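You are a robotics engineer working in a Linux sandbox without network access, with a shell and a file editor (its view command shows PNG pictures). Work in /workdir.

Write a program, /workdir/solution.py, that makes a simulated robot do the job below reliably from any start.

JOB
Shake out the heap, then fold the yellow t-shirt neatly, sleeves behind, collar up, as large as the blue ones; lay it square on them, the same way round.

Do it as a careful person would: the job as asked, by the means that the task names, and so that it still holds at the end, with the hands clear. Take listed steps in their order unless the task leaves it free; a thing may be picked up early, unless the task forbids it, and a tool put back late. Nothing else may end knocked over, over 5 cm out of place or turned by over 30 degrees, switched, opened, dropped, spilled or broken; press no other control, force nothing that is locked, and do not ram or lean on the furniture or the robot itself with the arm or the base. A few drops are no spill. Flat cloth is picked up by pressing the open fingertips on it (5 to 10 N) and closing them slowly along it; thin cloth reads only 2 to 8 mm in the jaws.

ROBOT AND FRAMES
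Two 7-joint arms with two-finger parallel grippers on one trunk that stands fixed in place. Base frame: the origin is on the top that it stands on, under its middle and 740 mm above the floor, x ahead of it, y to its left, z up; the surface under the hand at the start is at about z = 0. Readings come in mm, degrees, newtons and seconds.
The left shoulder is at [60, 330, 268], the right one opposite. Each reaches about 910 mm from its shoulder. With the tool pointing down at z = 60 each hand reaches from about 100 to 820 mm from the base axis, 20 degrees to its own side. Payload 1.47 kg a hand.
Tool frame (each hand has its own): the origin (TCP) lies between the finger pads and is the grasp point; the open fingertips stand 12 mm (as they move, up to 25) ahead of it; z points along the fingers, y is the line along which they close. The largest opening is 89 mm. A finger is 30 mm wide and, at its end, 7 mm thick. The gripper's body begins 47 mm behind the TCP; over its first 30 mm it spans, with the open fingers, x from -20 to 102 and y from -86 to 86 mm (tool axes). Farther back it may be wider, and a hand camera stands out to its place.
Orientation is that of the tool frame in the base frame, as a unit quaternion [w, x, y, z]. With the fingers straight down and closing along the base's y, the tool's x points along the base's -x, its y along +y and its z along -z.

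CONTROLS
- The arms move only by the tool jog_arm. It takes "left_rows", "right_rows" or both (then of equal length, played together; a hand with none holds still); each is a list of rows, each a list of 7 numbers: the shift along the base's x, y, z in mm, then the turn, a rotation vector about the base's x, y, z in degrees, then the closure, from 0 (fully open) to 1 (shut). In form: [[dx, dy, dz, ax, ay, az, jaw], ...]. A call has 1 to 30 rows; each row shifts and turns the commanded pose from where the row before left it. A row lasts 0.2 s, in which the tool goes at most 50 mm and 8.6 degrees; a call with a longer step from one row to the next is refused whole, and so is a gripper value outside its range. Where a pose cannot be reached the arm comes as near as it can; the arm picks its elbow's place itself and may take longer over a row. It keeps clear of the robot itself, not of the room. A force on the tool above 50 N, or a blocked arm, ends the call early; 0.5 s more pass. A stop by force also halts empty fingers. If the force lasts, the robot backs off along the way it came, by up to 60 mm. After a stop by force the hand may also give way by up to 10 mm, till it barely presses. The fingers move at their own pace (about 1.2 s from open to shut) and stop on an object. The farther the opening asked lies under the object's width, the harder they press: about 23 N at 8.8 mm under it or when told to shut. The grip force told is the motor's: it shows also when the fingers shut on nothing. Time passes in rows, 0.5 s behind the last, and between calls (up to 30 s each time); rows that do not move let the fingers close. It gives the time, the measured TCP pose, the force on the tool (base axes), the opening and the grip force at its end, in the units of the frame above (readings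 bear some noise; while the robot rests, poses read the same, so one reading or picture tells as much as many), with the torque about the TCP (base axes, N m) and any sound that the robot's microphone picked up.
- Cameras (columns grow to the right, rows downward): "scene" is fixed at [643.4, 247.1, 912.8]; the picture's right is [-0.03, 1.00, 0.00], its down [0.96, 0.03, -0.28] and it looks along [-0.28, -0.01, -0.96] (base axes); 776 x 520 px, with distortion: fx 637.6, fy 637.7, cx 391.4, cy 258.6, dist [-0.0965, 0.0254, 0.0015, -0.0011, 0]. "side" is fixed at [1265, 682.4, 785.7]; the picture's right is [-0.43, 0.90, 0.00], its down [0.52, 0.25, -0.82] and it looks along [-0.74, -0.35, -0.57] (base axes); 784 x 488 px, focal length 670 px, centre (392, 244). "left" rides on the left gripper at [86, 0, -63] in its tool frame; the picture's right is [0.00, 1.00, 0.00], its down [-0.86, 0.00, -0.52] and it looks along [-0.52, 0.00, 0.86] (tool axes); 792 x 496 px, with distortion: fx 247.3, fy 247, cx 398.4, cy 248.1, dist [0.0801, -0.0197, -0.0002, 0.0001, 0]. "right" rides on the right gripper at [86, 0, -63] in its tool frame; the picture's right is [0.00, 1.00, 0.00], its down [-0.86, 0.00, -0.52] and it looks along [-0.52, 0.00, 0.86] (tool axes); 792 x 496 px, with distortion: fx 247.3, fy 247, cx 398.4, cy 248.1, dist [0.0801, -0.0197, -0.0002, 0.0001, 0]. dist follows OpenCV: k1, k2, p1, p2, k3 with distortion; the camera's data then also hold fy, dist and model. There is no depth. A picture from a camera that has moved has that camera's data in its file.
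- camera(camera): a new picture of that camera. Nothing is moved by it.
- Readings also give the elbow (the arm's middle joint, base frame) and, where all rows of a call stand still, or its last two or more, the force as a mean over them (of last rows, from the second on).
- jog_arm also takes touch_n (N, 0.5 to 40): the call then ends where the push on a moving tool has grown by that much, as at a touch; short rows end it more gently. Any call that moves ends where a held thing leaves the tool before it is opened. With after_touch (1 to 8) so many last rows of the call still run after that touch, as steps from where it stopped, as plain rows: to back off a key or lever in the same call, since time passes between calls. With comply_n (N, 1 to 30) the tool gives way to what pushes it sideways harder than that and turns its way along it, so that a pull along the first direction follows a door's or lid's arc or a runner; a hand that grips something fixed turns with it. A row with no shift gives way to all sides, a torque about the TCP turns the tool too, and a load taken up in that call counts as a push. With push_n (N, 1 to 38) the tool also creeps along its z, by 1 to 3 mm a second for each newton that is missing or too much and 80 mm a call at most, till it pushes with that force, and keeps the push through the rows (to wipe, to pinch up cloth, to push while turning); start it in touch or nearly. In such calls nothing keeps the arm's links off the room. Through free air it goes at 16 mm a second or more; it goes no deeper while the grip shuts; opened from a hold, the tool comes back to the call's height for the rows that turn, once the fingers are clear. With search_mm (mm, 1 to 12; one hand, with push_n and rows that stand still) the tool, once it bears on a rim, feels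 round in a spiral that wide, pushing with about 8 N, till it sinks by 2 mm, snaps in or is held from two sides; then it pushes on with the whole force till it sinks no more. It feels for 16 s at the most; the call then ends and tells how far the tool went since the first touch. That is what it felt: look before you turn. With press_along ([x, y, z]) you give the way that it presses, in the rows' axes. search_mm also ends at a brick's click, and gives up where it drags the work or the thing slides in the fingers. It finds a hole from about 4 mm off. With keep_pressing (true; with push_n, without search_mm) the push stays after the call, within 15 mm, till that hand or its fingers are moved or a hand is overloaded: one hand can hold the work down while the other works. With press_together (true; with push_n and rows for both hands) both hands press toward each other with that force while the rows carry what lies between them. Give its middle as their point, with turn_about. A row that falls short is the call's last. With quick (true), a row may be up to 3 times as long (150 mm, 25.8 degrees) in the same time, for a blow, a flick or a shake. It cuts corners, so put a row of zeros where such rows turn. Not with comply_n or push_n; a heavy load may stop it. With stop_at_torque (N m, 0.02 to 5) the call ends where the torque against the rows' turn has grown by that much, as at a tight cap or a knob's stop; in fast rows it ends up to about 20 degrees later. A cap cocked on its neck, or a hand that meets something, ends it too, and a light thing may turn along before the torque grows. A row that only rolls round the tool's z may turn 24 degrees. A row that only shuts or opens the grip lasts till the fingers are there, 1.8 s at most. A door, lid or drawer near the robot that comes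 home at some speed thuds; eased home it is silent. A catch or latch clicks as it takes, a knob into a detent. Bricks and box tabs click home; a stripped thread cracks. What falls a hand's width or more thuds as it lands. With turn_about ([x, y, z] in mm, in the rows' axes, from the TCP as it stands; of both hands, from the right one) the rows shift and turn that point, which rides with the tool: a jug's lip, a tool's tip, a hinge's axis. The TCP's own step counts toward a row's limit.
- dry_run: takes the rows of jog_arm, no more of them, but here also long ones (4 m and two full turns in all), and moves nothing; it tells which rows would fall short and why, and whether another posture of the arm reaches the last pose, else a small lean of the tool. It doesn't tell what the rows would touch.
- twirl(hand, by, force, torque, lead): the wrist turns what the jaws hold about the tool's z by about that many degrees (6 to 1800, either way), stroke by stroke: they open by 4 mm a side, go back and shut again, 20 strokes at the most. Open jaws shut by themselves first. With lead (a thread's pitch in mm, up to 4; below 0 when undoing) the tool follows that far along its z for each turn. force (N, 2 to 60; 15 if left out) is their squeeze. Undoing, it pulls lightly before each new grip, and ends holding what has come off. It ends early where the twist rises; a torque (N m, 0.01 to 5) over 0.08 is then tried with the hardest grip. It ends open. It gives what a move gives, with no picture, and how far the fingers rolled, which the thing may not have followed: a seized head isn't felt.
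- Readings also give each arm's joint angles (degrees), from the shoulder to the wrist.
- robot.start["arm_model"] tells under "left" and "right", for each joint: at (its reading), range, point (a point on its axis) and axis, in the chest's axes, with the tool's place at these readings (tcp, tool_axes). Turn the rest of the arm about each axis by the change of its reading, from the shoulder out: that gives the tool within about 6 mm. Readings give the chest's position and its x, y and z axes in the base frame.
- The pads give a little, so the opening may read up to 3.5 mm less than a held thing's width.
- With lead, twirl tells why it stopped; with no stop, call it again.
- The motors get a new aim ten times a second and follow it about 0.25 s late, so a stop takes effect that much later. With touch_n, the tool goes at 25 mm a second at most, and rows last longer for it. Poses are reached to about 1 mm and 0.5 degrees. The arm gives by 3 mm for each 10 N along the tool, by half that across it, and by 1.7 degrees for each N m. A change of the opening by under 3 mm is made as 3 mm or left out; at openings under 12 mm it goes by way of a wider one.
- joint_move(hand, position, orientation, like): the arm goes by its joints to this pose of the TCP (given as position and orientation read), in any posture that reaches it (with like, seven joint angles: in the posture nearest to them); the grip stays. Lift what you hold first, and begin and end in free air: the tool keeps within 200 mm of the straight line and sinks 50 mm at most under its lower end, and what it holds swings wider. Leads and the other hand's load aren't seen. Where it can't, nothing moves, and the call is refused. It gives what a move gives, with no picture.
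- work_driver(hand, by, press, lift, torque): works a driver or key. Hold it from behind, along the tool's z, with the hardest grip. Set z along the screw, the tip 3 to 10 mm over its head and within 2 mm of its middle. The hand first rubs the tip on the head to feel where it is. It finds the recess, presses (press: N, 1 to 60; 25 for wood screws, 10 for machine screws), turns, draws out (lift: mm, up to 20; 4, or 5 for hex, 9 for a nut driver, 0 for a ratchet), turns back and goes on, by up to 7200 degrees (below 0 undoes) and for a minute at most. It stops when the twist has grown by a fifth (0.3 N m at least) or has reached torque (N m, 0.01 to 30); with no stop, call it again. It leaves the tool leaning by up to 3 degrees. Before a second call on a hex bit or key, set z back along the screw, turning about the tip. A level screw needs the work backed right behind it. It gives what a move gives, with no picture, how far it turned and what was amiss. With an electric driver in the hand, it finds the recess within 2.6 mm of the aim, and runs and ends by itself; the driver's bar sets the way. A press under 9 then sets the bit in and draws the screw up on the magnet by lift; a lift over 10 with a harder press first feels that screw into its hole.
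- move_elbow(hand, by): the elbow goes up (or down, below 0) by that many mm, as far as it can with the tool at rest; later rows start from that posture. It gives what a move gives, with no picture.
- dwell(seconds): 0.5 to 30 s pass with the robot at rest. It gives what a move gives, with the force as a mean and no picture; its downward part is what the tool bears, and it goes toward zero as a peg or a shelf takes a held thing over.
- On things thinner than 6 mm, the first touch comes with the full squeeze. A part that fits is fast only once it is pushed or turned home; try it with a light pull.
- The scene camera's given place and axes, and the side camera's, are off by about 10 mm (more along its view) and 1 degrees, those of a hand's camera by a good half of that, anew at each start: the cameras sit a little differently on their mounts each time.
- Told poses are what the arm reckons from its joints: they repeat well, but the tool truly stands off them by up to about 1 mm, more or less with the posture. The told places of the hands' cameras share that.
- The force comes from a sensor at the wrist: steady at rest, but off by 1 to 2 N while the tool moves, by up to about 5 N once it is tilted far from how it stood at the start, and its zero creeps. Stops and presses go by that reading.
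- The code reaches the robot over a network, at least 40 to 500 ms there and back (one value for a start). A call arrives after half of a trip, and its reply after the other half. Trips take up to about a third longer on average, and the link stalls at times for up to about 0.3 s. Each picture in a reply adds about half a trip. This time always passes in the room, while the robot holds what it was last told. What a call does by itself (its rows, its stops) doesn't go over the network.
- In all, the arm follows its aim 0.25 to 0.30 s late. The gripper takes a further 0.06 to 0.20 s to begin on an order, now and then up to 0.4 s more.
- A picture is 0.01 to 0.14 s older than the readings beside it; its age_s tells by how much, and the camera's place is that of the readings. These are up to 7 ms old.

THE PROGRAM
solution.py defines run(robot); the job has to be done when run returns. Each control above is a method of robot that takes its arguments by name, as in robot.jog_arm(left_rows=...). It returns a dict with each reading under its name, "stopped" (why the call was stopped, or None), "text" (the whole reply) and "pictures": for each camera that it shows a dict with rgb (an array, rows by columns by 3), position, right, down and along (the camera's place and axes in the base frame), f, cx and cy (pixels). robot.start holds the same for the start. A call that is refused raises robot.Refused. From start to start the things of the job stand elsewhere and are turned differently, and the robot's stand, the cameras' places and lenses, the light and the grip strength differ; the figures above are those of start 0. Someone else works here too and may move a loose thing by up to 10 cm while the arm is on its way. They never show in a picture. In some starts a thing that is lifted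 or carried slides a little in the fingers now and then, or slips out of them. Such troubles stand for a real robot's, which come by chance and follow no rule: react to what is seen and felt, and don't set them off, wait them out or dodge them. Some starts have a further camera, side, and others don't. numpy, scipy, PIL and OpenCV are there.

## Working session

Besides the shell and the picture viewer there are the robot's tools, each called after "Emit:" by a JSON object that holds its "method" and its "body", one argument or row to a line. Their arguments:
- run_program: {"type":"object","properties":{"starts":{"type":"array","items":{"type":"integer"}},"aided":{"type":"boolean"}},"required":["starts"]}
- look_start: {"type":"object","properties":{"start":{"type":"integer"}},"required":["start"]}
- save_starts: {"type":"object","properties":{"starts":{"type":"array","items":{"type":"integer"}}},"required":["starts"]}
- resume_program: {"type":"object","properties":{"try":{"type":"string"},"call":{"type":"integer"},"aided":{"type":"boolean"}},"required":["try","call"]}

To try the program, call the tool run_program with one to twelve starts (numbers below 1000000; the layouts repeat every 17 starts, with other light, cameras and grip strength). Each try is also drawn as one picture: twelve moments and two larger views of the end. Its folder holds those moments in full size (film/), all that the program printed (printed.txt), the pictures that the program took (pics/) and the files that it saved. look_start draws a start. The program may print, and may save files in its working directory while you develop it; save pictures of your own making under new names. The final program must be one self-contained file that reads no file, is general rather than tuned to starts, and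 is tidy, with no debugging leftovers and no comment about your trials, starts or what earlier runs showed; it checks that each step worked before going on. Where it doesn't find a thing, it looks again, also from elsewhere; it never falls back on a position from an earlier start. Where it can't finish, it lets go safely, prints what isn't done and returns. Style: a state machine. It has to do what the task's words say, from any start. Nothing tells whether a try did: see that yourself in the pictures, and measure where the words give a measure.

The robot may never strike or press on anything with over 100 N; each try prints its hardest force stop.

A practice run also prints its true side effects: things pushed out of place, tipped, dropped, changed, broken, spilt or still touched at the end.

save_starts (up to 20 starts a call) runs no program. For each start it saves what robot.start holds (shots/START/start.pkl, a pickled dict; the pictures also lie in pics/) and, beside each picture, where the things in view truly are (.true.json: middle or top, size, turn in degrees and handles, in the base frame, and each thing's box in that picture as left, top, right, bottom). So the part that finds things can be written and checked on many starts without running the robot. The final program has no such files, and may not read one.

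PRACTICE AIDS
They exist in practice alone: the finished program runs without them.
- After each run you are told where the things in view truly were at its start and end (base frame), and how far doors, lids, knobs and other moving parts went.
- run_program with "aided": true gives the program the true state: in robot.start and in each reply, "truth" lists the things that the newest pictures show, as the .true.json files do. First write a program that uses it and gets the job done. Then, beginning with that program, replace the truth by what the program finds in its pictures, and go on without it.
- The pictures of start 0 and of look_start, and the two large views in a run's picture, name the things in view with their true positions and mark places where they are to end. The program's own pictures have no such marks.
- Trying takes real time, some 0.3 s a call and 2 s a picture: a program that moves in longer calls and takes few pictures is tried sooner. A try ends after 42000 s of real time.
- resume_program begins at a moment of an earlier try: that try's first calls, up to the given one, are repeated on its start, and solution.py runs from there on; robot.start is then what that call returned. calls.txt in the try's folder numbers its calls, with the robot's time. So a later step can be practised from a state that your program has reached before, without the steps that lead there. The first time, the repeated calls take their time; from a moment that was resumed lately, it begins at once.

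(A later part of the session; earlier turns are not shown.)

View /tmp/m.jpg

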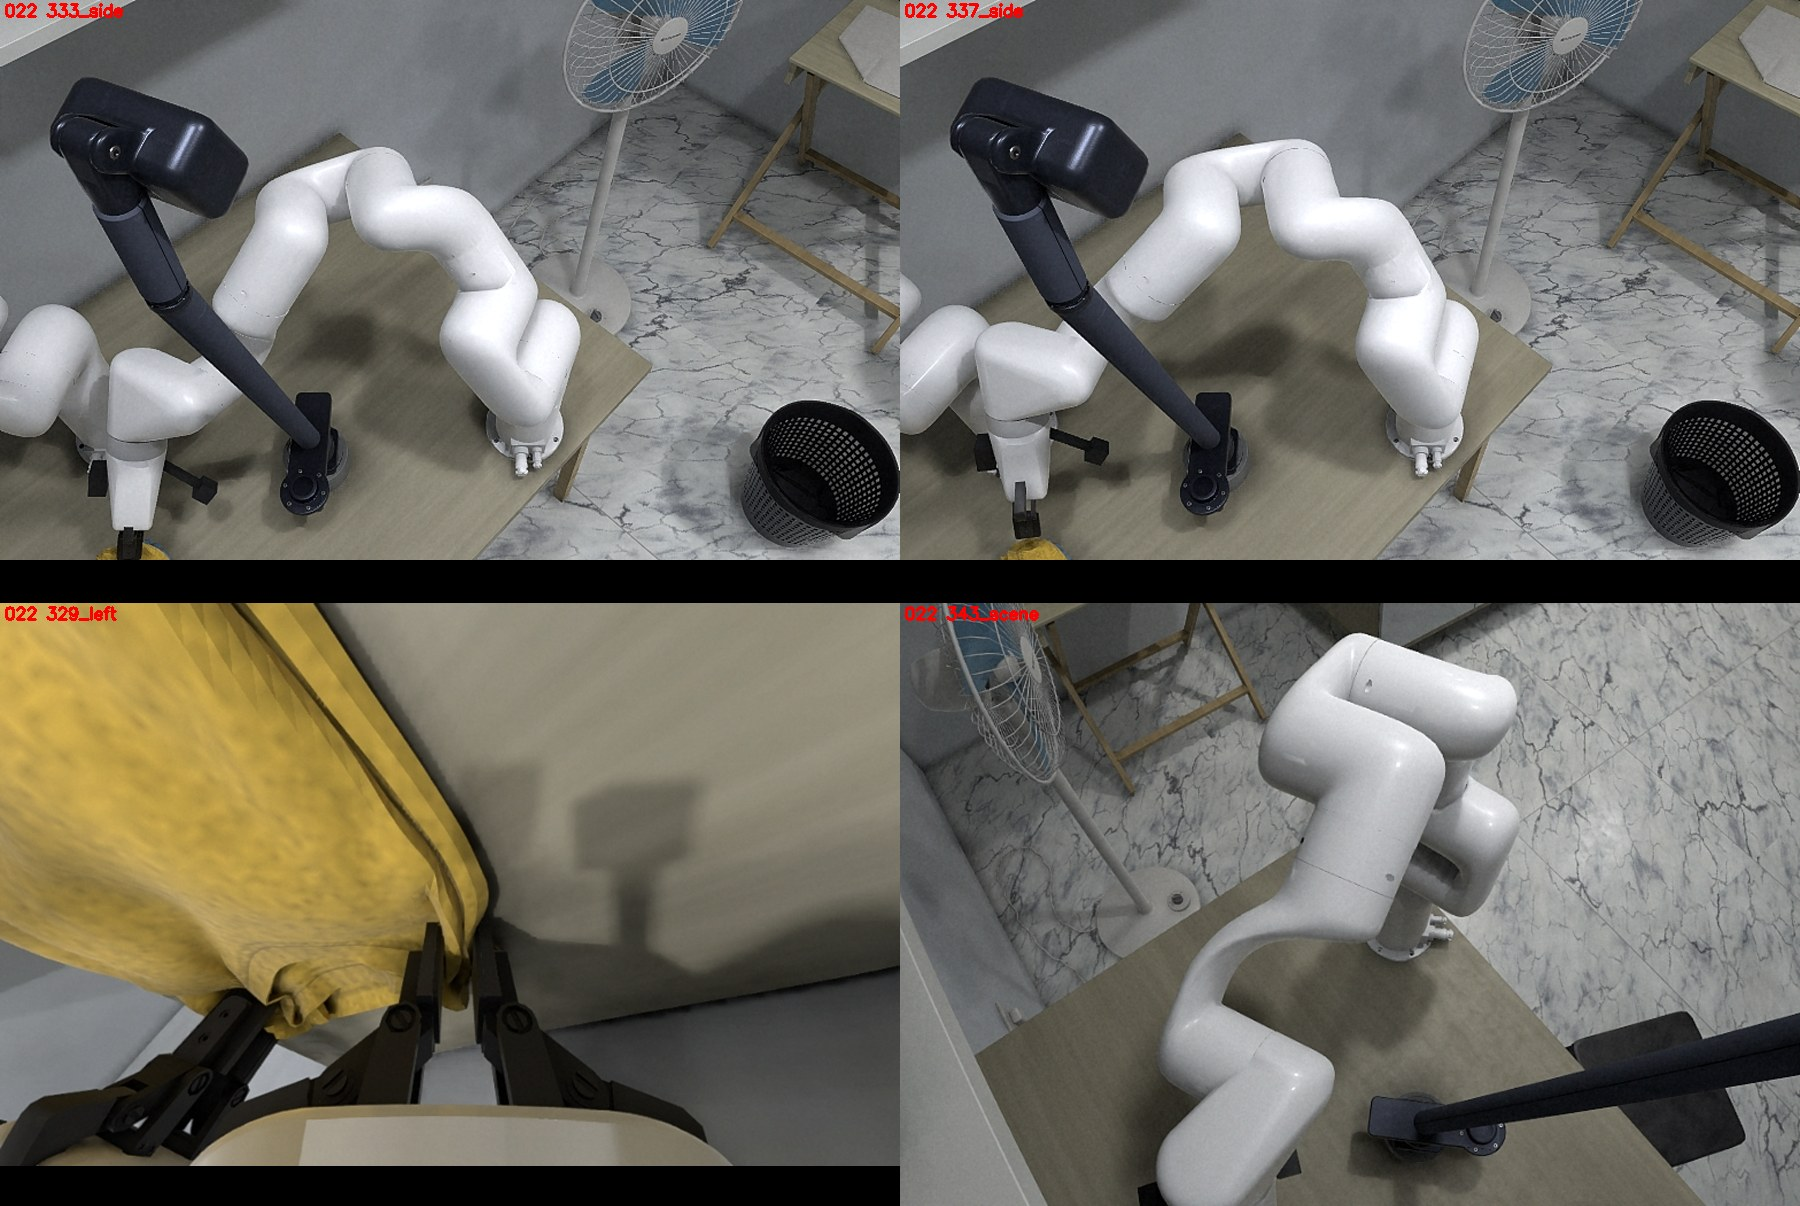

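```bash
cd /workdir; export OPENBLAS_NUM_THREADS=1; cat > /tmp/blk3.py <<'E'
import sys; sys.path.insert(0,'/workdir/dev')
from lib import *
R=list(recs('/workdir/runs/022_start3/log.pkl'))
s=start(3); arms=arms_of(s); room=Room(-46,523,549); arm=arms['left']
def sim(i0,i):
    q=np.radians(R[i0][2]['left_joint angles'])[None]
    p,f=arm.pose(q); p=p-TIP*f[:,:,2]
    for r in np.array(R[i][1]['left_rows']):
        for k in range(2):
            p=p+r[:3]/2; f=spin(np.radians(r[3:6])/2)@f
            q,m=arm.follow(q,p+TIP*f[:,:,2],f,4)
        c=arm.spheres(q)[0]; g=room.gaps(c); k=g[4:].argmin()+4
        print('  ',np.degrees(q[0]).round(),k,g[k].round(),(c[k]@room.axes.T-[room.end,room.wall,0]).round())
    print('real',np.round(R[i][2]['left_joint angles']))
print(R[20][0],R[20][2]['left_joint angles'])
sim(24,26)
sim(26,27)
sim(27,29)
E
python /tmp/blk3.py; grep -n "def find_room" -A62 src/d_sight.py; grep -h "^room" runs/019*/printed.txt runs/007*/printed.txt
```

```text
joint_move [53.3, 0.4, -29.7, 138.9, 12.5, 22.0, -159.9]
   [  60.   15.  -29.  135.    9.   22. -153.] 11 50.0 [-617. -203.  550.]
   [  69.    8.  -36.  137.   -6.   26. -141.] 11 41.0 [-647. -203.  559.]
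   [  74.   -2.  -37.  140.  -20.   28. -128.] 9 38.0 [-672. -280.  562.]
   [  75.  -10.  -34.  142.  -31.   31. -118.] 9 34.0 [-710. -263.  566.]
   [  76.  -16.  -28.  143.  -37.   35. -111.] 9 36.0 [-741. -251.  564.]
   [  74.  -25.  -24.  145.  -41.   36. -106.] 14 38.0 [-646. -233.  563.]
   [  74.  -32.  -20.  146.  -43.   36. -102.] 14 36.0 [-680. -228.  565.]
   [ 74. -38. -14. 148. -39.  47. -96.] 14 36.0 [-711. -231.  565.]
   [ 74. -43.  -9. 149. -33.  57. -89.] 14 38.0 [-738. -235.  563.]
   [ 75. -46.  -4. 148. -27.  66. -83.] 13 39.0 [-744. -180.  561.]
   [ 76. -50.   0. 147. -20.  75. -76.] 13 38.0 [-762. -185.  562.]
   [ 76. -52.   4. 146. -14.  83. -69.] 13 38.0 [-779. -188.  562.]
   [ 76. -55.   8. 145.  -7.  90. -62.] 13 38.0 [-796. -191.  562.]
   [ 76. -58.  11. 144.  -1.  96. -54.] 17 39.0 [-619. -339.  574.]
   [ 78. -61.  17. 144.   3.  99. -50.] 16 43.0 [-717. -316.  566.]
   [ 80. -62.  24. 142.   7. 101. -46.] 13 45.0 [-849. -207.  555.]
   [ 82. -61.  31. 138.  11. 103. -42.] 13 42.0 [-864. -220.  558.]
   [ 84. -61.  35. 137.  16. 101. -40.] 13 44.0 [-873. -220.  556.]
   [ 86. -61.  39. 136.  21.  98. -39.] 13 45.0 [-882. -223.  555.]
   [ 87. -61.  43. 134.  24.  94. -39.] 13 46.0 [-891. -228.  554.]
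   [ 87. -59.  47. 132.  28.  90. -38.] 13 45.0 [-900. -236.  555.]
   [ 87. -58.  52. 130.  31.  85. -38.] 13 45.0 [-909. -246.  555.]
   [ 86. -57.  56. 127.  33.  80. -38.] 13 45.0 [-920. -258.  555.]
   [ 84. -55.  61. 124.  35.  75. -39.] 13 46.0 [-930. -272.  554.]
   [ 81. -54.  67. 121.  37.  70. -40.] 13 48.0 [-941. -288.  552.]
   [ 78. -53.  72. 117.  39.  64. -42.] 13 51.0 [-953. -305.  549.]
real [ 77. -54.  72. 117.  41.  66. -42.]
   [ 77. -52.  76. 123.  47.  59. -45.] 13 66.0 [-952. -318.  535.]
   [ 81. -52.  76. 128.  49.  59. -45.] 12 71.0 [-907. -258.  529.]
   [ 85. -52.  76. 133.  51.  59. -45.] 12 75.0 [-903. -249.  525.]
   [ 88. -52.  77. 138.  53.  59. -45.] 12 78.0 [-899. -242.  522.]
   [ 91. -53.  78. 140.  52.  62. -43.] 12 83.0 [-898. -229.  517.]
   [ 95. -54.  79. 143.  53.  64. -41.] 9 85.0 [-917. -133.  439.]
   [ 98. -54.  80. 145.  53.  67. -38.] 9 74.0 [-910. -122.  436.]
   [ 99. -56.  83. 143.  49.  70. -34.] 9 61.0 [-909. -109.  424.]
   [101. -58.  86. 141.  46.  75. -29.] 9 51.0 [-908.  -99.  414.]
real [101. -58.  86. 141.  46.  74. -29.]
   [101. -58.  86. 141.  46.  74. -29.] 9 52.0 [-908. -100.  415.]
   [101. -58.  85. 141.  45.  75. -29.] 9 52.0 [-908. -100.  415.]
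   [107. -57.  82. 145.  50.  73. -28.] 9 37.0 [-888.  -85.  421.]
   [112. -57.  79. 148.  55.  72. -28.] 9 23.0 [-867.  -71.  424.]
   [113. -57.  74. 144.  49.  78. -26.] 9 24.0 [-866.  -72.  427.]
   [112. -57.  70. 140.  43.  84. -24.] 9 28.0 [-866.  -76.  432.]
   [111. -56.  67. 135.  39.  90. -23.] 9 35.0 [-868.  -83.  438.]
real [114. -52.  74. 147.  48.  72. -24.]
42:def find_room(views, bases):
43-    """Fit the table's outline to the wood in the views; the walls are where no veined floor shows beyond it."""
44-    step = 6
45-    line = np.arange(-1410, 1411, step)
46-    cells = np.stack([*np.meshgrid(line, line, indexing="ij"), np.zeros((len(line),) * 2)], -1)
47-    wood, plain, veins = np.zeros((3,) + cells.shape[:2], np.float32)
48-    for view in views:
49-        warmth, redness, brightness = tints(view.rgb, 1.2)
50-        warmth = warmth - grey_warmth(warmth, redness, brightness)
51-        telling = (brightness > 35) & (warmth > -0.2) & (warmth < 0.8) & (redness > -0.25)
52-        votes = np.where(telling, np.where(warmth > 0.135, 1, -1), 0).astype(np.float32)
53-        shade = np.log(view.rgb.mean(2, dtype=np.float32) + 5)
54-        grain = np.abs(cv2.GaussianBlur(shade, (0, 0), 1.5) - cv2.GaussianBlur(shade, (0, 0), 4))
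55-        grain = cv2.medianBlur(np.clip(grain * 3000, 0, 255).astype(np.uint8), 31).astype(np.float32)
56-        pixels = view.project(cells)
57-        votes = cv2.remap(votes, pixels, None, cv2.INTER_NEAREST) * (norm(cells - view.position) < 3 * view.position[2])
58-        wood += votes > 0
59-        plain += votes < 0
60-        veins += (votes < 0) * cv2.remap(grain, pixels, None, cv2.INTER_NEAREST)
61-    score = np.where(wood > 0, 1, np.where(plain > 0, -0.6, 0)).astype(np.float32)
62-    fits = []
63-    for angle in np.arange(180.0):
64-        turned = cv2.warpAffine(score, cv2.getRotationMatrix2D((len(line) // 2,) * 2, -angle, 1), score.shape)
65-        inside = cv2.boxFilter(turned, -1, (int(TABLE_DEPTH / step), int(TABLE_LENGTH / step)),
66-                               normalize=False, borderType=cv2.BORDER_CONSTANT)
67-        for base in bases:
68-            inside[np.abs(line - base @ heading(angle)) > TABLE_LENGTH / 2 - 30] = -1e8
69-            inside[:, np.abs(line - base @ heading(angle + 90)) > TABLE_DEPTH / 2 - 30] = -1e8
70-        i, j = np.unravel_index(inside.argmax(), inside.shape)
71-        fits.append((inside[i, j], angle, line[i], line[j]))
72-    _, angle, middle_u, middle_v = max(fits)
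73-    u, v = cells @ heading(angle) - middle_u, cells @ heading(angle + 90) - middle_v
74-    known = (plain > 0) & (wood == 0)
75-
76-    def floor_share(beyond, beside):
77-        strip = known & (beyond > 30) & (beyond < 300) & beside
78-        return (veins[strip] > 25 * plain[strip]).sum() / (50 + strip.sum())
79-
80-    side = np.sign(sum(s * (floor_share(s * u - TABLE_LENGTH / 2, np.abs(v) < 300)
81-                            - floor_share(s * v - TABLE_DEPTH / 2, np.abs(u) < TABLE_LENGTH / 2)) for s in (1, -1))) or 1
82-    return Room(angle - 180 * (side < 0), side * middle_u + TABLE_LENGTH / 2, side * middle_v + TABLE_DEPTH / 2)
83-
84-
85-def unhidden(eye, points, spheres):
86-    """Whether each point can be seen from the eye past the spheres (x, y, z, radius). Eyes may be many."""
87-    rays = points - eye[..., None, :]
88-    length = norm(rays)[..., None]
89-    centres = spheres[..., :3] - eye[..., None, :]
90-    along = rays @ np.swapaxes(centres, -1, -2) / length
91-    nearest = np.clip(along, 0, length)
92-    squares = (centres ** 2).sum(-1)[..., None, :] - 2 * along * nearest + nearest ** 2
93-    return (squares > spheres[..., None, :, 3] ** 2).all(-1)
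94-
95-
96-def with_radii(centres, radii):
97-    return np.concatenate([centres, np.broadcast_to(radii[:, None], centres.shape[:-1] + (1,))], -1)
98-
99-
100-def own_blinds(centres, position, frame):
101-    """The spheres of an arm that can stand before its own hand camera."""
102-    fingers = position[..., None, :] + FINGER_SPHERES[:, :3] @ np.swapaxes(frame, -1, -2)
103-    return np.concatenate([with_radii(centres[..., :WRIST, :], RADII[:WRIST] + 10),
104-                           with_radii(fingers, FINGER_SPHERES[:, 3])], -2)
room 46.0 1021 423
room -44.0 625 537
room -46.0 523 549
room -43.0 541 525
room 46.0 1027 429
room -46.0 715 555
room 46.0 1021 423
room 46.0 1045 429
room 135.0 295 423
room -44.0 625 537
room -46.0 523 549
room -46.0 715 555
```

```bash
cd /workdir; export OPENBLAS_NUM_THREADS=1; cat > /tmp/blk4.py <<'E'
import sys; sys.path.insert(0,'/workdir/dev')
from lib import *
R=list(recs('/workdir/runs/022_start3/log.pkl'))
for i in (30,31,33): print([l for l in R[i][2]['text'].split('\n') if 'leant' in l or 'hardest' in l])
room=Room(-46,523,549)
P=(np.array([-865+523,549,430.]))@room.axes
print(P)
outs=[]
fs=sorted(glob.glob('/workdir/runs/019_start3/pics/*.png')+glob.glob('/workdir/runs/02*_start3/pics/*.png')+glob.glob('/workdir/shots/3/pics/*.png'))
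for f in fs:
    j=json.load(open(f.replace('.png','.json')))
    ax=np.array([j['right'],j['down'],j['along']]); l=ax@(P-j['position'])
    if l[2]>0 and abs(l[0])<1.3*l[2] and abs(l[1])<0.9*l[2]: outs.append((f,l))
print(len(outs))
tiles=[]
for f,l in outs[::max(1,len(outs)//6)][:6]:
    v=loadview(f); im=v.rgb[...,::-1].copy(); px=v.project(P[None,None])[0,0]; cv2.circle(im,tuple(int(x) for x in px),8,(0,0,255),2); tiles.append(cv2.resize(im,(792,496))); print(f,l)
while len(tiles)%2: tiles.append(tiles[0]*0)
if tiles: cv2.imwrite('/tmp/m.jpg',np.vstack([np.hstack(tiles[i:i+2]) for i in range(0,len(tiles),2)]))
E
python /tmp/blk4.py
```

```text
['hardest press of base, trunk or arm so far: 55 N']
['hardest press of base, trunk or arm so far: 55 N']
['hardest press of base, trunk or arm so far: 55 N']
[157.3 627.4 430. ]
28
/workdir/runs/019_start3/pics/000_side.png [-832.   -75.1  957.5]
/workdir/runs/019_start3/pics/103_side.png [-832.   -75.1  957.5]
/workdir/runs/019_start3/pics/160_side.png [-832.   -75.1  957.5]
/workdir/runs/019_start3/pics/252_side.png [-832.   -75.1  957.5]
/workdir/runs/019_start3/pics/322_side.png [-832.   -75.1  957.5]
/workdir/runs/020_start3/pics/386_side.png [-832.   -75.1  957.5]
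```

```bash
cd /workdir; export OPENBLAS_NUM_THREADS=1; cat > /tmp/blk5.py <<'E'
import sys; sys.path.insert(0,'/workdir/dev')
from lib import *
room=Room(-46,523,549)
fs=sorted(glob.glob('/workdir/runs/019_start3/pics/*.png')+glob.glob('/workdir/runs/022_start3/pics/*.png'))
fs=[f for f in fs if 'left' in f or 'right' in f]
views=[loadview(f) for f in fs]
step=3
U=np.arange(-1500,100,step); V=np.arange(-900,90,step)
cells=np.stack([*np.meshgrid(U+room.end,V+room.wall),np.zeros((len(V),len(U)))],-1)@room.axes
acc=[]
for v in views:
    px=v.project(cells)
    im=cv2.remap(v.rgb,px,None,cv2.INTER_LINEAR).astype(np.float32)
    d=norm(cells-v.position)
    ok=(d<2.2*v.position[2])&(im.mean(2)>45)&(im[...,0]-im[...,2]<70)
    im[~ok]=np.nan; acc.append(im.astype(np.float16))
import warnings; warnings.simplefilter('ignore')
m=np.nan_to_num(np.nanmedian(np.array(acc,np.float32),0)).astype(np.uint8)[...,::-1]
m=cv2.resize(m,None,fx=3,fy=3)
cv2.rectangle(m,(1500-1430,900-810),(1500,900),(0,0,255),1)
cv2.imwrite('/tmp/m.jpg',m[::-1])
E
python /tmp/blk5.py
```

```text
(no output)
```

View /tmp/m.jpg

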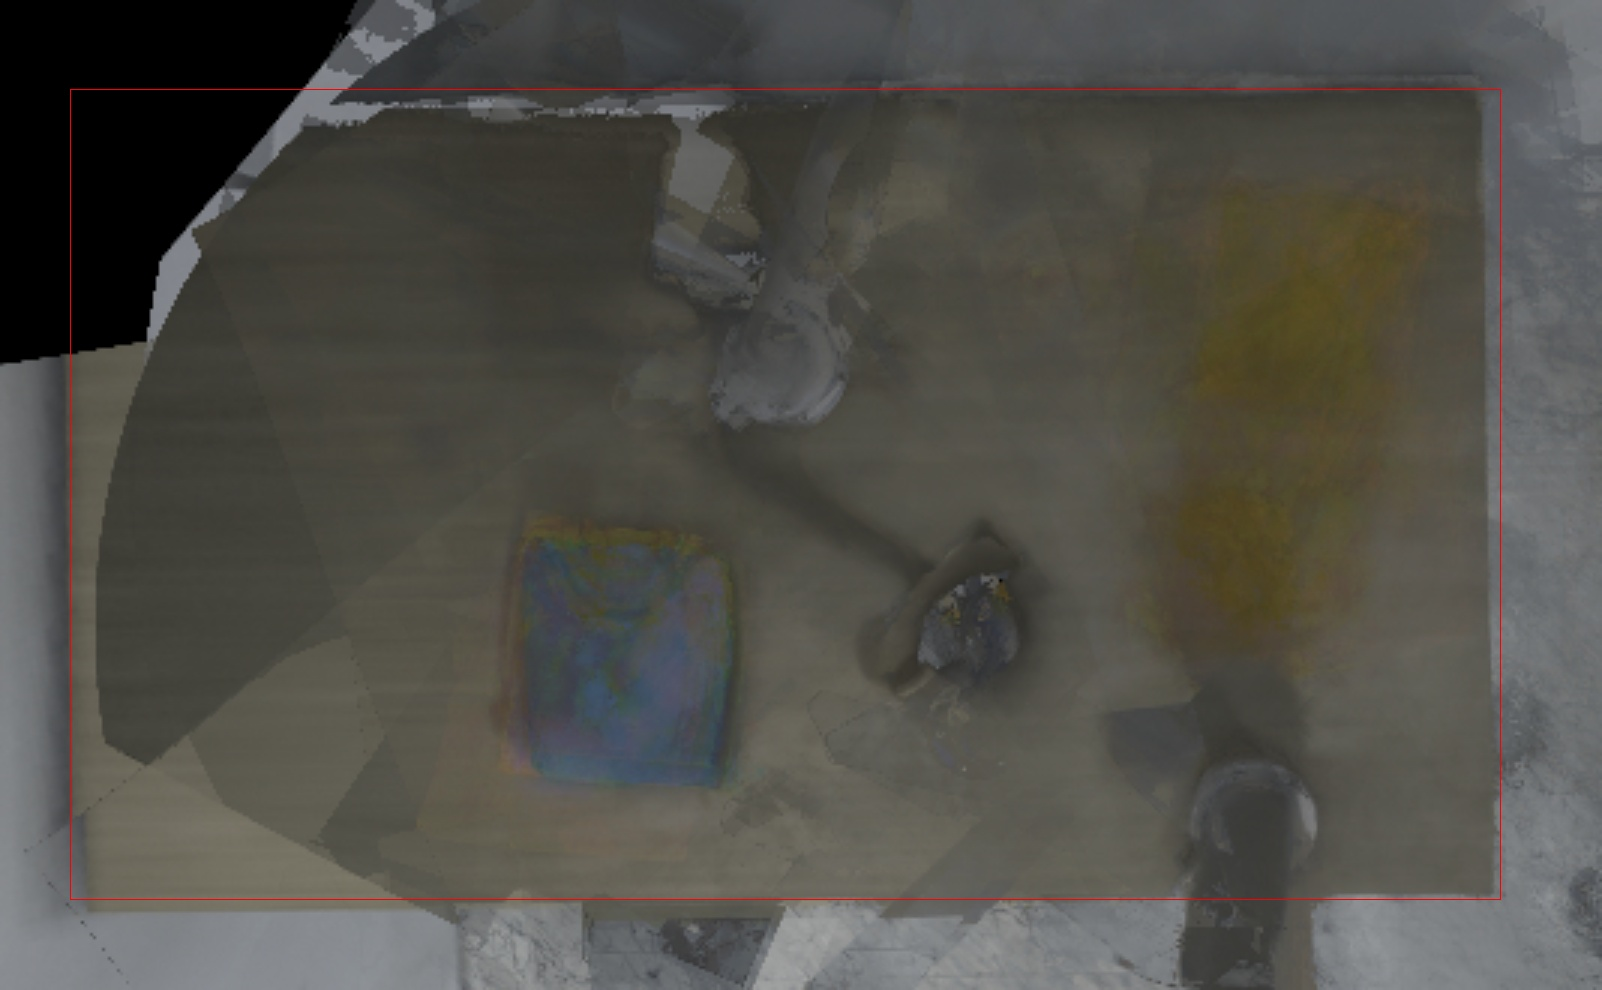

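```bash
cd /workdir; sed -n 1,41p src/d_sight.py; sed -n 105,310p src/d_sight.py; cat src/g_eyes.py
```

```text
# ---------------------------------------------------------------- seeing

FINGER_SPHERES = np.array([(0, side * y, z - TIP, r) for side in (-1, 1)
                           for y, z, r in ((49, 3, 15), (50, -14, 17), (54, -32, 21), (72, -48, 24))]
                          + [(0, 0, -110, 44)], float)
POLE_SPHERES = np.array([(*(np.array(a) + t * np.subtract(b, a)), radius + 8) for a, b, radius in POLE
                         for t in np.linspace(0, 1, int(norm(np.subtract(b, a)) / radius) + 2)])


def tints(rgb, blur=0.8):
    """Warmth (yellow against blue), redness (red against green) and brightness of each pixel."""
    smooth = cv2.GaussianBlur(rgb.astype(np.float32), (0, 0), blur) + 3
    red, green, blue = np.moveaxis(np.log(smooth), -1, 0)
    return (red + green) / 2 - blue, red - green, smooth.mean(2)


def yellowness(rgb):
    """Above 0 on the yellow shirt."""
    warmth, redness, brightness = tints(rgb)
    least = 0.54 - 0.14 * np.clip((35 - brightness) / 20, 0, 1)
    return np.minimum(warmth - least, np.minimum(redness + 0.05, 0.3 + 0.2 * warmth - redness) * 3)


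def blueness(rgb):
    """Above 0 on the blue shirts."""
    warmth, redness, _ = tints(rgb, 1.2)
    return np.minimum(-0.09 - warmth, -0.1 - redness)


def grey_warmth(warmth, redness, brightness):
    """The warmth of grey things in a picture: the colder of its two peaks, grey and wood."""
    usable = (brightness > 45) & (brightness < 235) & (redness > -0.2)
    counts, edges = np.histogram(warmth[usable], bins=120, range=(-0.4, 0.8))
    counts, levels = np.sqrt(ndi.gaussian_filter1d(counts.astype(float), 2.5)), (edges[1:] + edges[:-1]) / 2
    wood = ndi.maximum_filter1d(np.r_[counts[27:], np.zeros(27)], 11)
    score = (counts + 0.05 * counts.max()) * (wood + 0.25 * counts.max()) * np.exp(-((levels - 0.04) / 0.3) ** 2)
    return levels[score.argmax()]




class Grid:
    """Level cells; columns run along the base's x, rows along its y."""

    def __init__(self, origin, step):
        self.origin, self.step = origin, step

    def index(self, points):
        return (np.asarray(points)[..., :2] - self.origin[:2]) / self.step

    def place(self, indices):
        indices = np.asarray(indices, float)
        return np.concatenate([self.origin[:2] + indices * self.step, 0 * indices[..., :1]], -1)

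    def at(self, values, points):
        column, row = np.moveaxis(self.index(points), -1, 0)
        found = ndi.map_coordinates(values, [np.ravel(row), np.ravel(column)], order=1, mode="nearest")
        return found.reshape(row.shape)


class Chart(Grid):
    """A square as seen from above, put together from views, the most trusted first.
    What it shows is taken to lie at a height over the table or, if draped, over the table and the pile."""

    def __init__(self, centre, half, views, room, height, draped=True, step=2.0):
        super().__init__(at_height(centre, height) - [half, half, 0], step)
        line = np.arange(int(2 * half / step) // 5 * 5) * step
        self.cells = self.origin + np.stack([*np.meshgrid(line, line), np.zeros((len(line),) * 2)], -1)
        self.cells[..., 2] += draped * room.ground(self.cells)
        self.near_table = room.on_table(self.cells) > -70
        self.source = np.full(self.cells.shape[:2], -1)
        self.layers = []
        coarse = self.cells[2::5, 2::5]
        for index, view in enumerate(views):
            pixels = view.project(self.cells)
            clear = unhidden(view.position, coarse.reshape(-1, 3), view.blinds).reshape(coarse.shape[:2])
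            if view.position[2] > SHELF_HEIGHT:
                for level in (SHELF_HEIGHT, min(SHELF_HEIGHT + 200, view.position[2])):
                    crossing = coarse + (view.position - coarse) * level / view.position[2]
                    clear &= crossing @ room.axes[1] < room.wall - SHELF_DEPTH - 15
            seen = np.kron(clear, np.ones((5, 5), bool))
            seen &= view.holds(pixels)
            self.source[seen & (self.source < 0)] = index
            self.layers.append((view, pixels))

    def merged(self, measure, unknown=-1):
        """A measure of the pictures, laid out on the chart."""
        layers = [cv2.remap(measure(view.rgb), pixels, None, cv2.INTER_LINEAR) for view, pixels in self.layers]
        merged = np.full_like(layers[0], unknown)
        for index, values in enumerate(layers):
            merged[self.source == index] = values[self.source == index]
        return merged

    def outline(self, colour, least=4000.0):
        """The outline of the largest patch of a colour, or None."""
        mask = largest_patch((self.merged(colour) > 0) & self.near_table)
        return Outline(self, mask) if mask.sum() * self.step ** 2 > least else None

    def hidden(self, points):
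        """Whether no view shows these points."""
        return self.at(np.pad(self.source[1:-1, 1:-1] < 0, 1, constant_values=True).astype(float), points) > 0


def largest_patch(mask):
    labels, count = ndi.label(ndi.binary_opening(mask, iterations=1))
    if not count:
        return np.zeros_like(mask)
    return ndi.binary_fill_holes(labels == np.bincount(labels.ravel())[1:].argmax() + 1)


class Outline:
    """The outline of a patch on a grid: its rim in steps of about 8 mm, with the way inward at each."""

    def __init__(self, grid, mask):
        self.grid, self.mask = grid, mask
        self.area = mask.sum() * grid.step ** 2
        inner, outer = (cv2.distanceTransform(m.astype(np.uint8), cv2.DIST_L2, 5) for m in (mask, ~mask))
        self.depth = (inner - outer - mask + 0.5) * grid.step
        stride = int(8 / grid.step)
        self.points = grid.place(np.argwhere(mask[::stride, ::stride])[:, ::-1] * stride)
        self.centre = self.points.mean(0)
        contour = max(cv2.findContours(mask.astype(np.uint8), cv2.RETR_EXTERNAL, cv2.CHAIN_APPROX_NONE)[0], key=len)
        line = ndi.gaussian_filter1d(grid.place(contour[::-1, 0]), 3.5 / grid.step, axis=0, mode="wrap")
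        line = np.r_[line, line[:1]]
        along = np.r_[0, np.cumsum(norm(np.diff(line, axis=0)))]
        steps = np.linspace(0, along[-1], max(int(along[-1] / 8), 8), endpoint=False)
        self.rim = np.stack([np.interp(steps, along, column) for column in line.T], 1)
        self.inward = np.cross(UP, unit(ndi.gaussian_filter1d(self.rim, 2.2, axis=0, order=1, mode="wrap")))

    def inside(self, points):
        """How far inside the outline the points lie."""
        return self.grid.at(self.depth, points)

    def extent(self, start, direction):
        """How far the patch reaches from a point in a direction."""
        steps = np.arange(0, 400.0)
        return np.max(steps[self.inside(start + steps[:, None] * direction) > 0], initial=0)

    def tip(self, near, outward):
        """The corner that points outward, near a point."""
        apart = norm(self.rim - at_height(near, 0))
        rim = self.rim[apart < max(60, apart.min() + 30)]
        out = rim @ outward
        middle = np.average(rim, 0, np.maximum(out - out.max() + 14, 0))
        return middle + outward * (out.max() - middle @ outward)

    def box(self, eye=None, height=0.0):
        """The rectangle along the patch's four edges. An eye beyond an edge also sees the flank under it."""
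        angle = cv2.minAreaRect(self.rim[:, :2].astype(np.float32))[2]
        for _ in range(3):
            frame, edges, slopes = Frame(self.centre, angle), [], []
            for outward in heading(angle + np.array([-90.0, 0, 90, 180])):
                out, along = (self.rim - frame.origin) @ outward, (self.rim - frame.origin) @ np.cross(UP, outward)
                on_edge = (out > 0) & (np.abs(along - (along.max() + along.min()) / 2) < 0.36 * np.ptp(along))
                edges.append(np.percentile(out[on_edge], 60))
                slopes.append(np.polyfit(along[on_edge], out[on_edge], 1)[0])
                if eye is not None:
                    edges[-1] -= max((eye - frame.origin) @ outward - edges[-1], 0) * height / eye[2]
            angle -= np.degrees(np.median(slopes))
        right, top, left, bottom = edges
        return Box(frame.at([(right - left) / 2, (top - bottom) / 2]), frame.angle, [right + left, top + bottom], height)

    def features(self):
        """The shape as seen from each point of the rim, in that point's own axes."""
        count = len(self.rim)
        axes = np.stack([self.inward, np.cross(self.inward, UP)], 1)
        steps = np.array([2, 4, 7, 12, 20, 34])
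        steps = np.r_[steps, -steps]
        neighbours = self.rim[(np.arange(count)[:, None] + steps) % count] - self.rim[:, None]
        neighbours = neighbours @ np.swapaxes(axes, 1, 2) / (4.0 * np.abs(steps)[:, None])
        radii = np.repeat([45.0, 95, 170, 270, 390], 9)
        fan = heading(np.outer([34, 30, 26, 20, 15], np.arange(-4, 5)).ravel())[:, :2] * radii[:, None]
        around = np.tanh(self.inside(self.rim[:, None] + fan @ axes) / (0.3 * radii))
        middle = (axes @ (self.centre - self.rim)[..., None])[..., 0] / 120
        whole = np.tile([self.area / 4e4 - 2.7, count / 50 - 3.5], (count, 1))
        return np.c_[neighbours.reshape(count, -1), around, middle, whole].astype(np.float32)


def drawn(corners):
    """The outline of a polygon."""
    grid = Grid(corners.min(0) - 40, 2.0)
    mask = np.zeros(grid.index(corners.max(0) + 40).astype(int)[::-1], np.uint8)
    return Outline(grid, cv2.fillPoly(mask, [grid.index(corners).round().astype(np.int32)], 1) > 0)


# The right half of the flat shirt's outline, from the middle of the hem.
HEM, ARMPIT, CUFF, SLEEVE_TIP = (170, 0), (170, 265), (206, 260), (262, 340)
SHOULDER_TIP, NECK_SIDE, NAPE = (149, 427), (54, 473), (0, 462)
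LENGTH = NECK_SIDE[1]


def pattern(folds=None):
    """Points round the flat shirt. Folds tell for each side (1, -1) that is folded in how far out the fold lies."""
    pieces = []
    for side in (1, -1):
        corners = [HEM, ARMPIT, CUFF, SLEEVE_TIP, SHOULDER_TIP]
        if folds and side in folds:
            corners = [(folds[side], 0), (folds[side], np.interp(folds[side], *zip(NECK_SIDE, SHOULDER_TIP)))]
        corners = np.array([(0, 0), *corners, NECK_SIDE, NAPE])[::side] * [side, 1]
        pieces += [np.linspace(a, b, int(norm(b - a) / 15) + 1, endpoint=False) for a, b in zip(corners, corners[1:])]
    return np.concatenate(pieces)


def fit_pattern(outline, points, guesses):
    """The frame near one of the guesses in which the points lie best on the outline."""
    def depths(pose):
        return np.r_[outline.inside(Frame([pose[0], pose[1], 0], pose[2] / 3).at(points)), 0.3 * (pose - first)]

    fits = []
    for guess in guesses:
        pose = first = np.r_[guess.origin[:2], 3 * guess.angle]
        for scale in (40, 7):
            fit = least_squares(depths, pose, loss="cauchy", f_scale=scale, max_nfev=25,
                                jac=lambda p: np.stack([depths(p + d) - depths(p - d) for d in np.eye(3)], 1) / 2)
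            pose = fit.x
        fits.append((fit.cost, pose))
    pose = min(fits, key=by_cost)[1]
    return Frame([pose[0], pose[1], 0], pose[2] / 3)


def find_collar(views, frame, neck, height, play=24):
    """Look for the dark band of the front neckline under a point of the frame. Gives its contrast and its shift."""
    arc = np.radians(np.arange(-60, 61, 6.0))
    normal = np.stack([np.sin(arc), -np.cos(arc)], 1)
    shifts = np.stack(np.meshgrid(*[np.arange(-play, play + 1, 2.0)] * 2), -1).reshape(-1, 2)
    best = (0.0, np.zeros(2))
    for view in views:
        probes = frame.at(neck + 70 * normal[::4]) + height * UP
        pixels = view.project(probes)
        if not (unhidden(view.position, probes, view.blinds).all() and view.holds(pixels).all()):
            continue
        shade = np.log(cv2.GaussianBlur(view.rgb.mean(2, dtype=np.float32), (0, 0), 1.1) + 5)
        for radius in (50, 58, 66):
            rings = [np.add(neck, [0, radius - 64]) + shifts[:, None] + (radius + d) * normal for d in (-11, 0, 11)]
            inner, band, outer = (cv2.remap(shade, view.project(frame.at(ring) + height * UP), None, cv2.INTER_LINEAR)
                                  for ring in rings)
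            contrast = np.clip(np.minimum(inner, outer) - band, -0.1, 0.12).mean(1)
            best = max(best, (contrast.max(), shifts[contrast.argmax()]), key=lambda found: found[0])
    return best


# ---------------------------------------------------------------- finding the things

PILE_HEIGHT = 41.0
ROUNDING = np.array([10.0, 16.0])    # its rounded edges make the pile look so much smaller than it is
COLLAR_CONTRAST = 0.06


def ring(centre, radius):
    """Points on a disc."""
    return at_height(centre, 0) + heading(137.5 * np.arange(60)) * radius * np.sqrt(np.linspace(0, 1, 60))[:, None]


class Eyes:
    """Finds the shirt and the pile, and looks again from elsewhere where they do not show in full."""

    def __init__(self, handler):
        self.handler, self.room = handler, handler.room
        self.first_sight = None     # the pile and its outline as they were found, and the vantage that they were seen from

    def search(self, colour, least, name):
        """Look over the table, part by part, till a patch of this colour shows. Gives points on it."""
        room = self.room
        middle = (room.end - TABLE_LENGTH / 2) * room.axes[0] + (room.wall - TABLE_DEPTH / 2) * room.axes[1]
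        views, looks = [self.handler.view(camera) for camera in ("scene", *HANDS)], 0
        for _ in range(10):
            chart = Chart(middle, 840, views, room, 20, step=4)
            outline = chart.outline(colour, least)
            if outline:
                return outline.points
            cells, unseen = chart.cells[::12, ::12], chart.source[::12, ::12] < 0
            on_table = room.on_table(cells) > 20
            near = norm(cells[on_table][:, None] - cells[on_table]) < 280
            part = near[(near @ ((unseen[on_table] + 0.1) * 0.1 ** looks)).argmax()]
            looks = looks + part
            views = self.handler.survey(cells[on_table][part])[:2] + views[:7]
        raise Unfinished(f"{name} cannot be found")

    def hidden_rim(self, chart, outline):
        beyond = outline.rim - 12 * outline.inward
        return beyond[chart.hidden(beyond) & (self.handler.free(beyond, 500, 500) > 0)]

    def shirt(self, points, height, views=None):
        """The shirt's outline and the views that show it. It is looked for at the points first, or in these views."""
        earlier = []
        for attempt in range(5):
            views = views or self.handler.survey(points)
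            chart = Chart(points.mean(0), 540, views[:2] + earlier + views[2:], self.room, height)
            outline = chart.outline(yellowness, 6000)
            if outline is None:
                points, views = self.search(yellowness, 5000, "the yellow shirt"), None
                continue
            hidden, astray = self.hidden_rim(chart, outline), norm(outline.centre - at_height(points.mean(0), 0)) > 140
            if attempt >= 2 or not (astray or len(hidden) > 4):
                return outline, views[:2] + earlier
            points = np.r_[outline.points[::len(outline.points) // 60], hidden[::len(hidden) // 25 + 1]]
            earlier, views = views[:2] + earlier, None
        raise Trouble("the yellow shirt does not show from near")

    def overhead(self, centre, vantage=None):
        """A vantage as straight above a folded shirt as can be, unless one is given, and the views from there."""
        points = ring(centre, 175) + 30 * UP
        vantage = vantage or self.handler.vantage(points, plumb=True)
        return vantage, self.handler.survey(points, vantage)

    def pile_chart(self, views, centre):
        return Chart(centre, 330, views, self.room, PILE_HEIGHT - 4, draped=False)

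    def find_pile(self):
        """Measure the pile. The dark band of its neckline tells which way round it lies."""
        centre, sights = self.search(blueness, 12000, "the pile of blue shirts").mean(0), []
        for _ in range(6):
            vantage, views = self.overhead(centre)
            chart = self.pile_chart(views, centre)
            outline = chart.outline(blueness, 12000)
            if outline is None:
                centre = self.search(blueness, 12000, "the pile of blue shirts").mean(0)
                continue
            box = outline.box(views[0].position, PILE_HEIGHT)
            facings = [box.facing(box.angle + turn) for turn in (0, 90, 180, 270)]
            contrasts = np.array([find_collar(views, pile, (0, pile.size[1] / 2), PILE_HEIGHT)[0] for pile in facings])
            doubt = (max(0.04 - np.diff(np.sort(contrasts))[-1], 0) * 100
                     + (chart.at(chart.source, outline.rim - 12 * outline.inward) != 0).mean() * 10
                     + max(0.92 - outline.area / box.size.prod(), 0) * 20 + norm(outline.centre - centre) / 60)
            sights.append((doubt, facings[contrasts.argmax()], outline, vantage))
            centre = outline.centre
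            if doubt < 0.2 + 0.3 * len(sights):
                break
        if not sights:
            raise Trouble("the pile does not show from near")
        self.first_sight = min(sights, key=by_cost)[1:]
        self.room.pile = self.first_sight[0]

    def follow_pile(self):
        """Look at the pile again from where it was first seen; it has moved as its bare edges have. Gives the views."""
        (first, outline, vantage), pile = self.first_sight, self.room.pile
        views = self.overhead(pile.origin, vantage)[1]
        chart = self.pile_chart(views[:1], pile.origin)
        blue = ndi.binary_opening(chart.merged(blueness) > 0) & chart.near_table
        covered = (chart.merged(yellowness) > 0) | (chart.source < 0)
        both = ndi.binary_fill_holes(ndi.binary_closing(blue | covered, iterations=3))
        bare = chart.cells[blue & ~ndi.binary_erosion(both) & ~ndi.binary_dilation(covered, iterations=3)][::4]
        if len(bare) > 10:
            fit = fit_pattern(outline, pile.local(bare), [first])
            self.room.pile = Box(pile.at(fit.local(first.origin)), pile.angle + first.angle - fit.angle, pile.size, pile.height)
        return views

    def aim(self, hand, grip, outline, height):
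        """How far the cloth lies off its outline round a grip, as the hand sees it from just above.
        Where the outline does not fit, as on a high heap, the cloth must at least end near the fingers."""
        chart = Chart(grip.middle, 85, [self.handler.view(hand)], self.room, height, step=1.5)
        yellow = np.sign(chart.merged(yellowness, 0))
        near = (chart.source >= 0) & (np.abs(outline.inside(chart.cells)) < 32)
        cells, signs = chart.cells[near][::2], yellow[near][::2]
        weights = np.exp(-(norm((cells - grip.middle)[:, :2]) / 60) ** 2)
        line = np.arange(-18, 19, 1.5)
        shifts = np.stack(np.meshgrid(line, line, [0.0]), -1).reshape(-1, 3)
        wrong = np.clip(0.5 - signs * outline.inside(cells - shifts[:, None]) / 4, 0, 1) @ weights / (weights.sum() + 1)
        best = (wrong + norm(shifts) / 1500).argmin()
        if wrong[best] < 0.16:
            return shifts[best]
        across = chart.at(yellow, grip.held + np.outer(np.arange(0, 90, 6), grip.outward))
        if across[0] < 0 or across.min() > 0:
            raise Trouble("the shirt does not lie as it was seen")
        return 0 * UP

    def face(self, frame):
        """Look at the open shirt's neck: 1 where its back is up, -1 where the front neckline shows."""
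        views = self.handler.survey(ring(frame.at((0, LENGTH - 40)), 90))
        return -1 if find_collar(views[:2], frame, (0, LENGTH), 5)[0] > COLLAR_CONTRAST else 1


# ---------------------------------------------------------------- judging how the shirt lies

class Spread:
    """How well the shirt is spread out, by its outline. Its face is 1 with the back up, -1 with the front up
    and 0 where that cannot be told."""

    def __init__(self, outline, slack):
        self.area, self.frame, self.open, self.flat, self.face = outline.area, None, False, False, 0
        if outline.area < 120000:
            return
        points = pattern()
        guesses = [Frame(outline.centre - 0.52 * LENGTH * heading(angle), angle) for angle in range(0, 360, 30)]
        self.frame = frame = fit_pattern(outline, points, guesses)
        depths, (out, up) = outline.inside(frame.at(points)), np.abs(points).T
        trunk = (out < 120) | ((up > 55) & (up < 245))
        self.open = np.percentile(np.abs(depths[trunk]), 85) < 25
        seen = frame.local(outline.rim)
        self.flaws = [np.abs(depths[trunk]).max() / 20,
                      max(-seen[:, 1].min(), seen[:, 1].max() - LENGTH) / 18,
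                      (SLEEVE_TIP[0] - min(seen[:, 0].max(), -seen[:, 0].min())) / 55,
                      -depths[up < 60].min() / 45,
                      (170000 - outline.area) / 18000]
        self.flat = max(self.flaws) < slack


def packet_flaws(outline, views, packet, size, height):
    """What keeps the folded shirt from being neat; each is over 1 where it will not do."""
    contrast, shift = find_collar(views, packet, (0, packet.size[1] / 2), height, 30)
    return {"size": np.abs(packet.size - size).max() / 20,
            "sticking out": packet.outside(outline.rim).max() / 14,
            "corners": -outline.inside(packet.corners()).min() / 40,
            "collar": max(COLLAR_CONTRAST / 2 / max(contrast, 1e-3), abs(shift[0]) / 27)}
```

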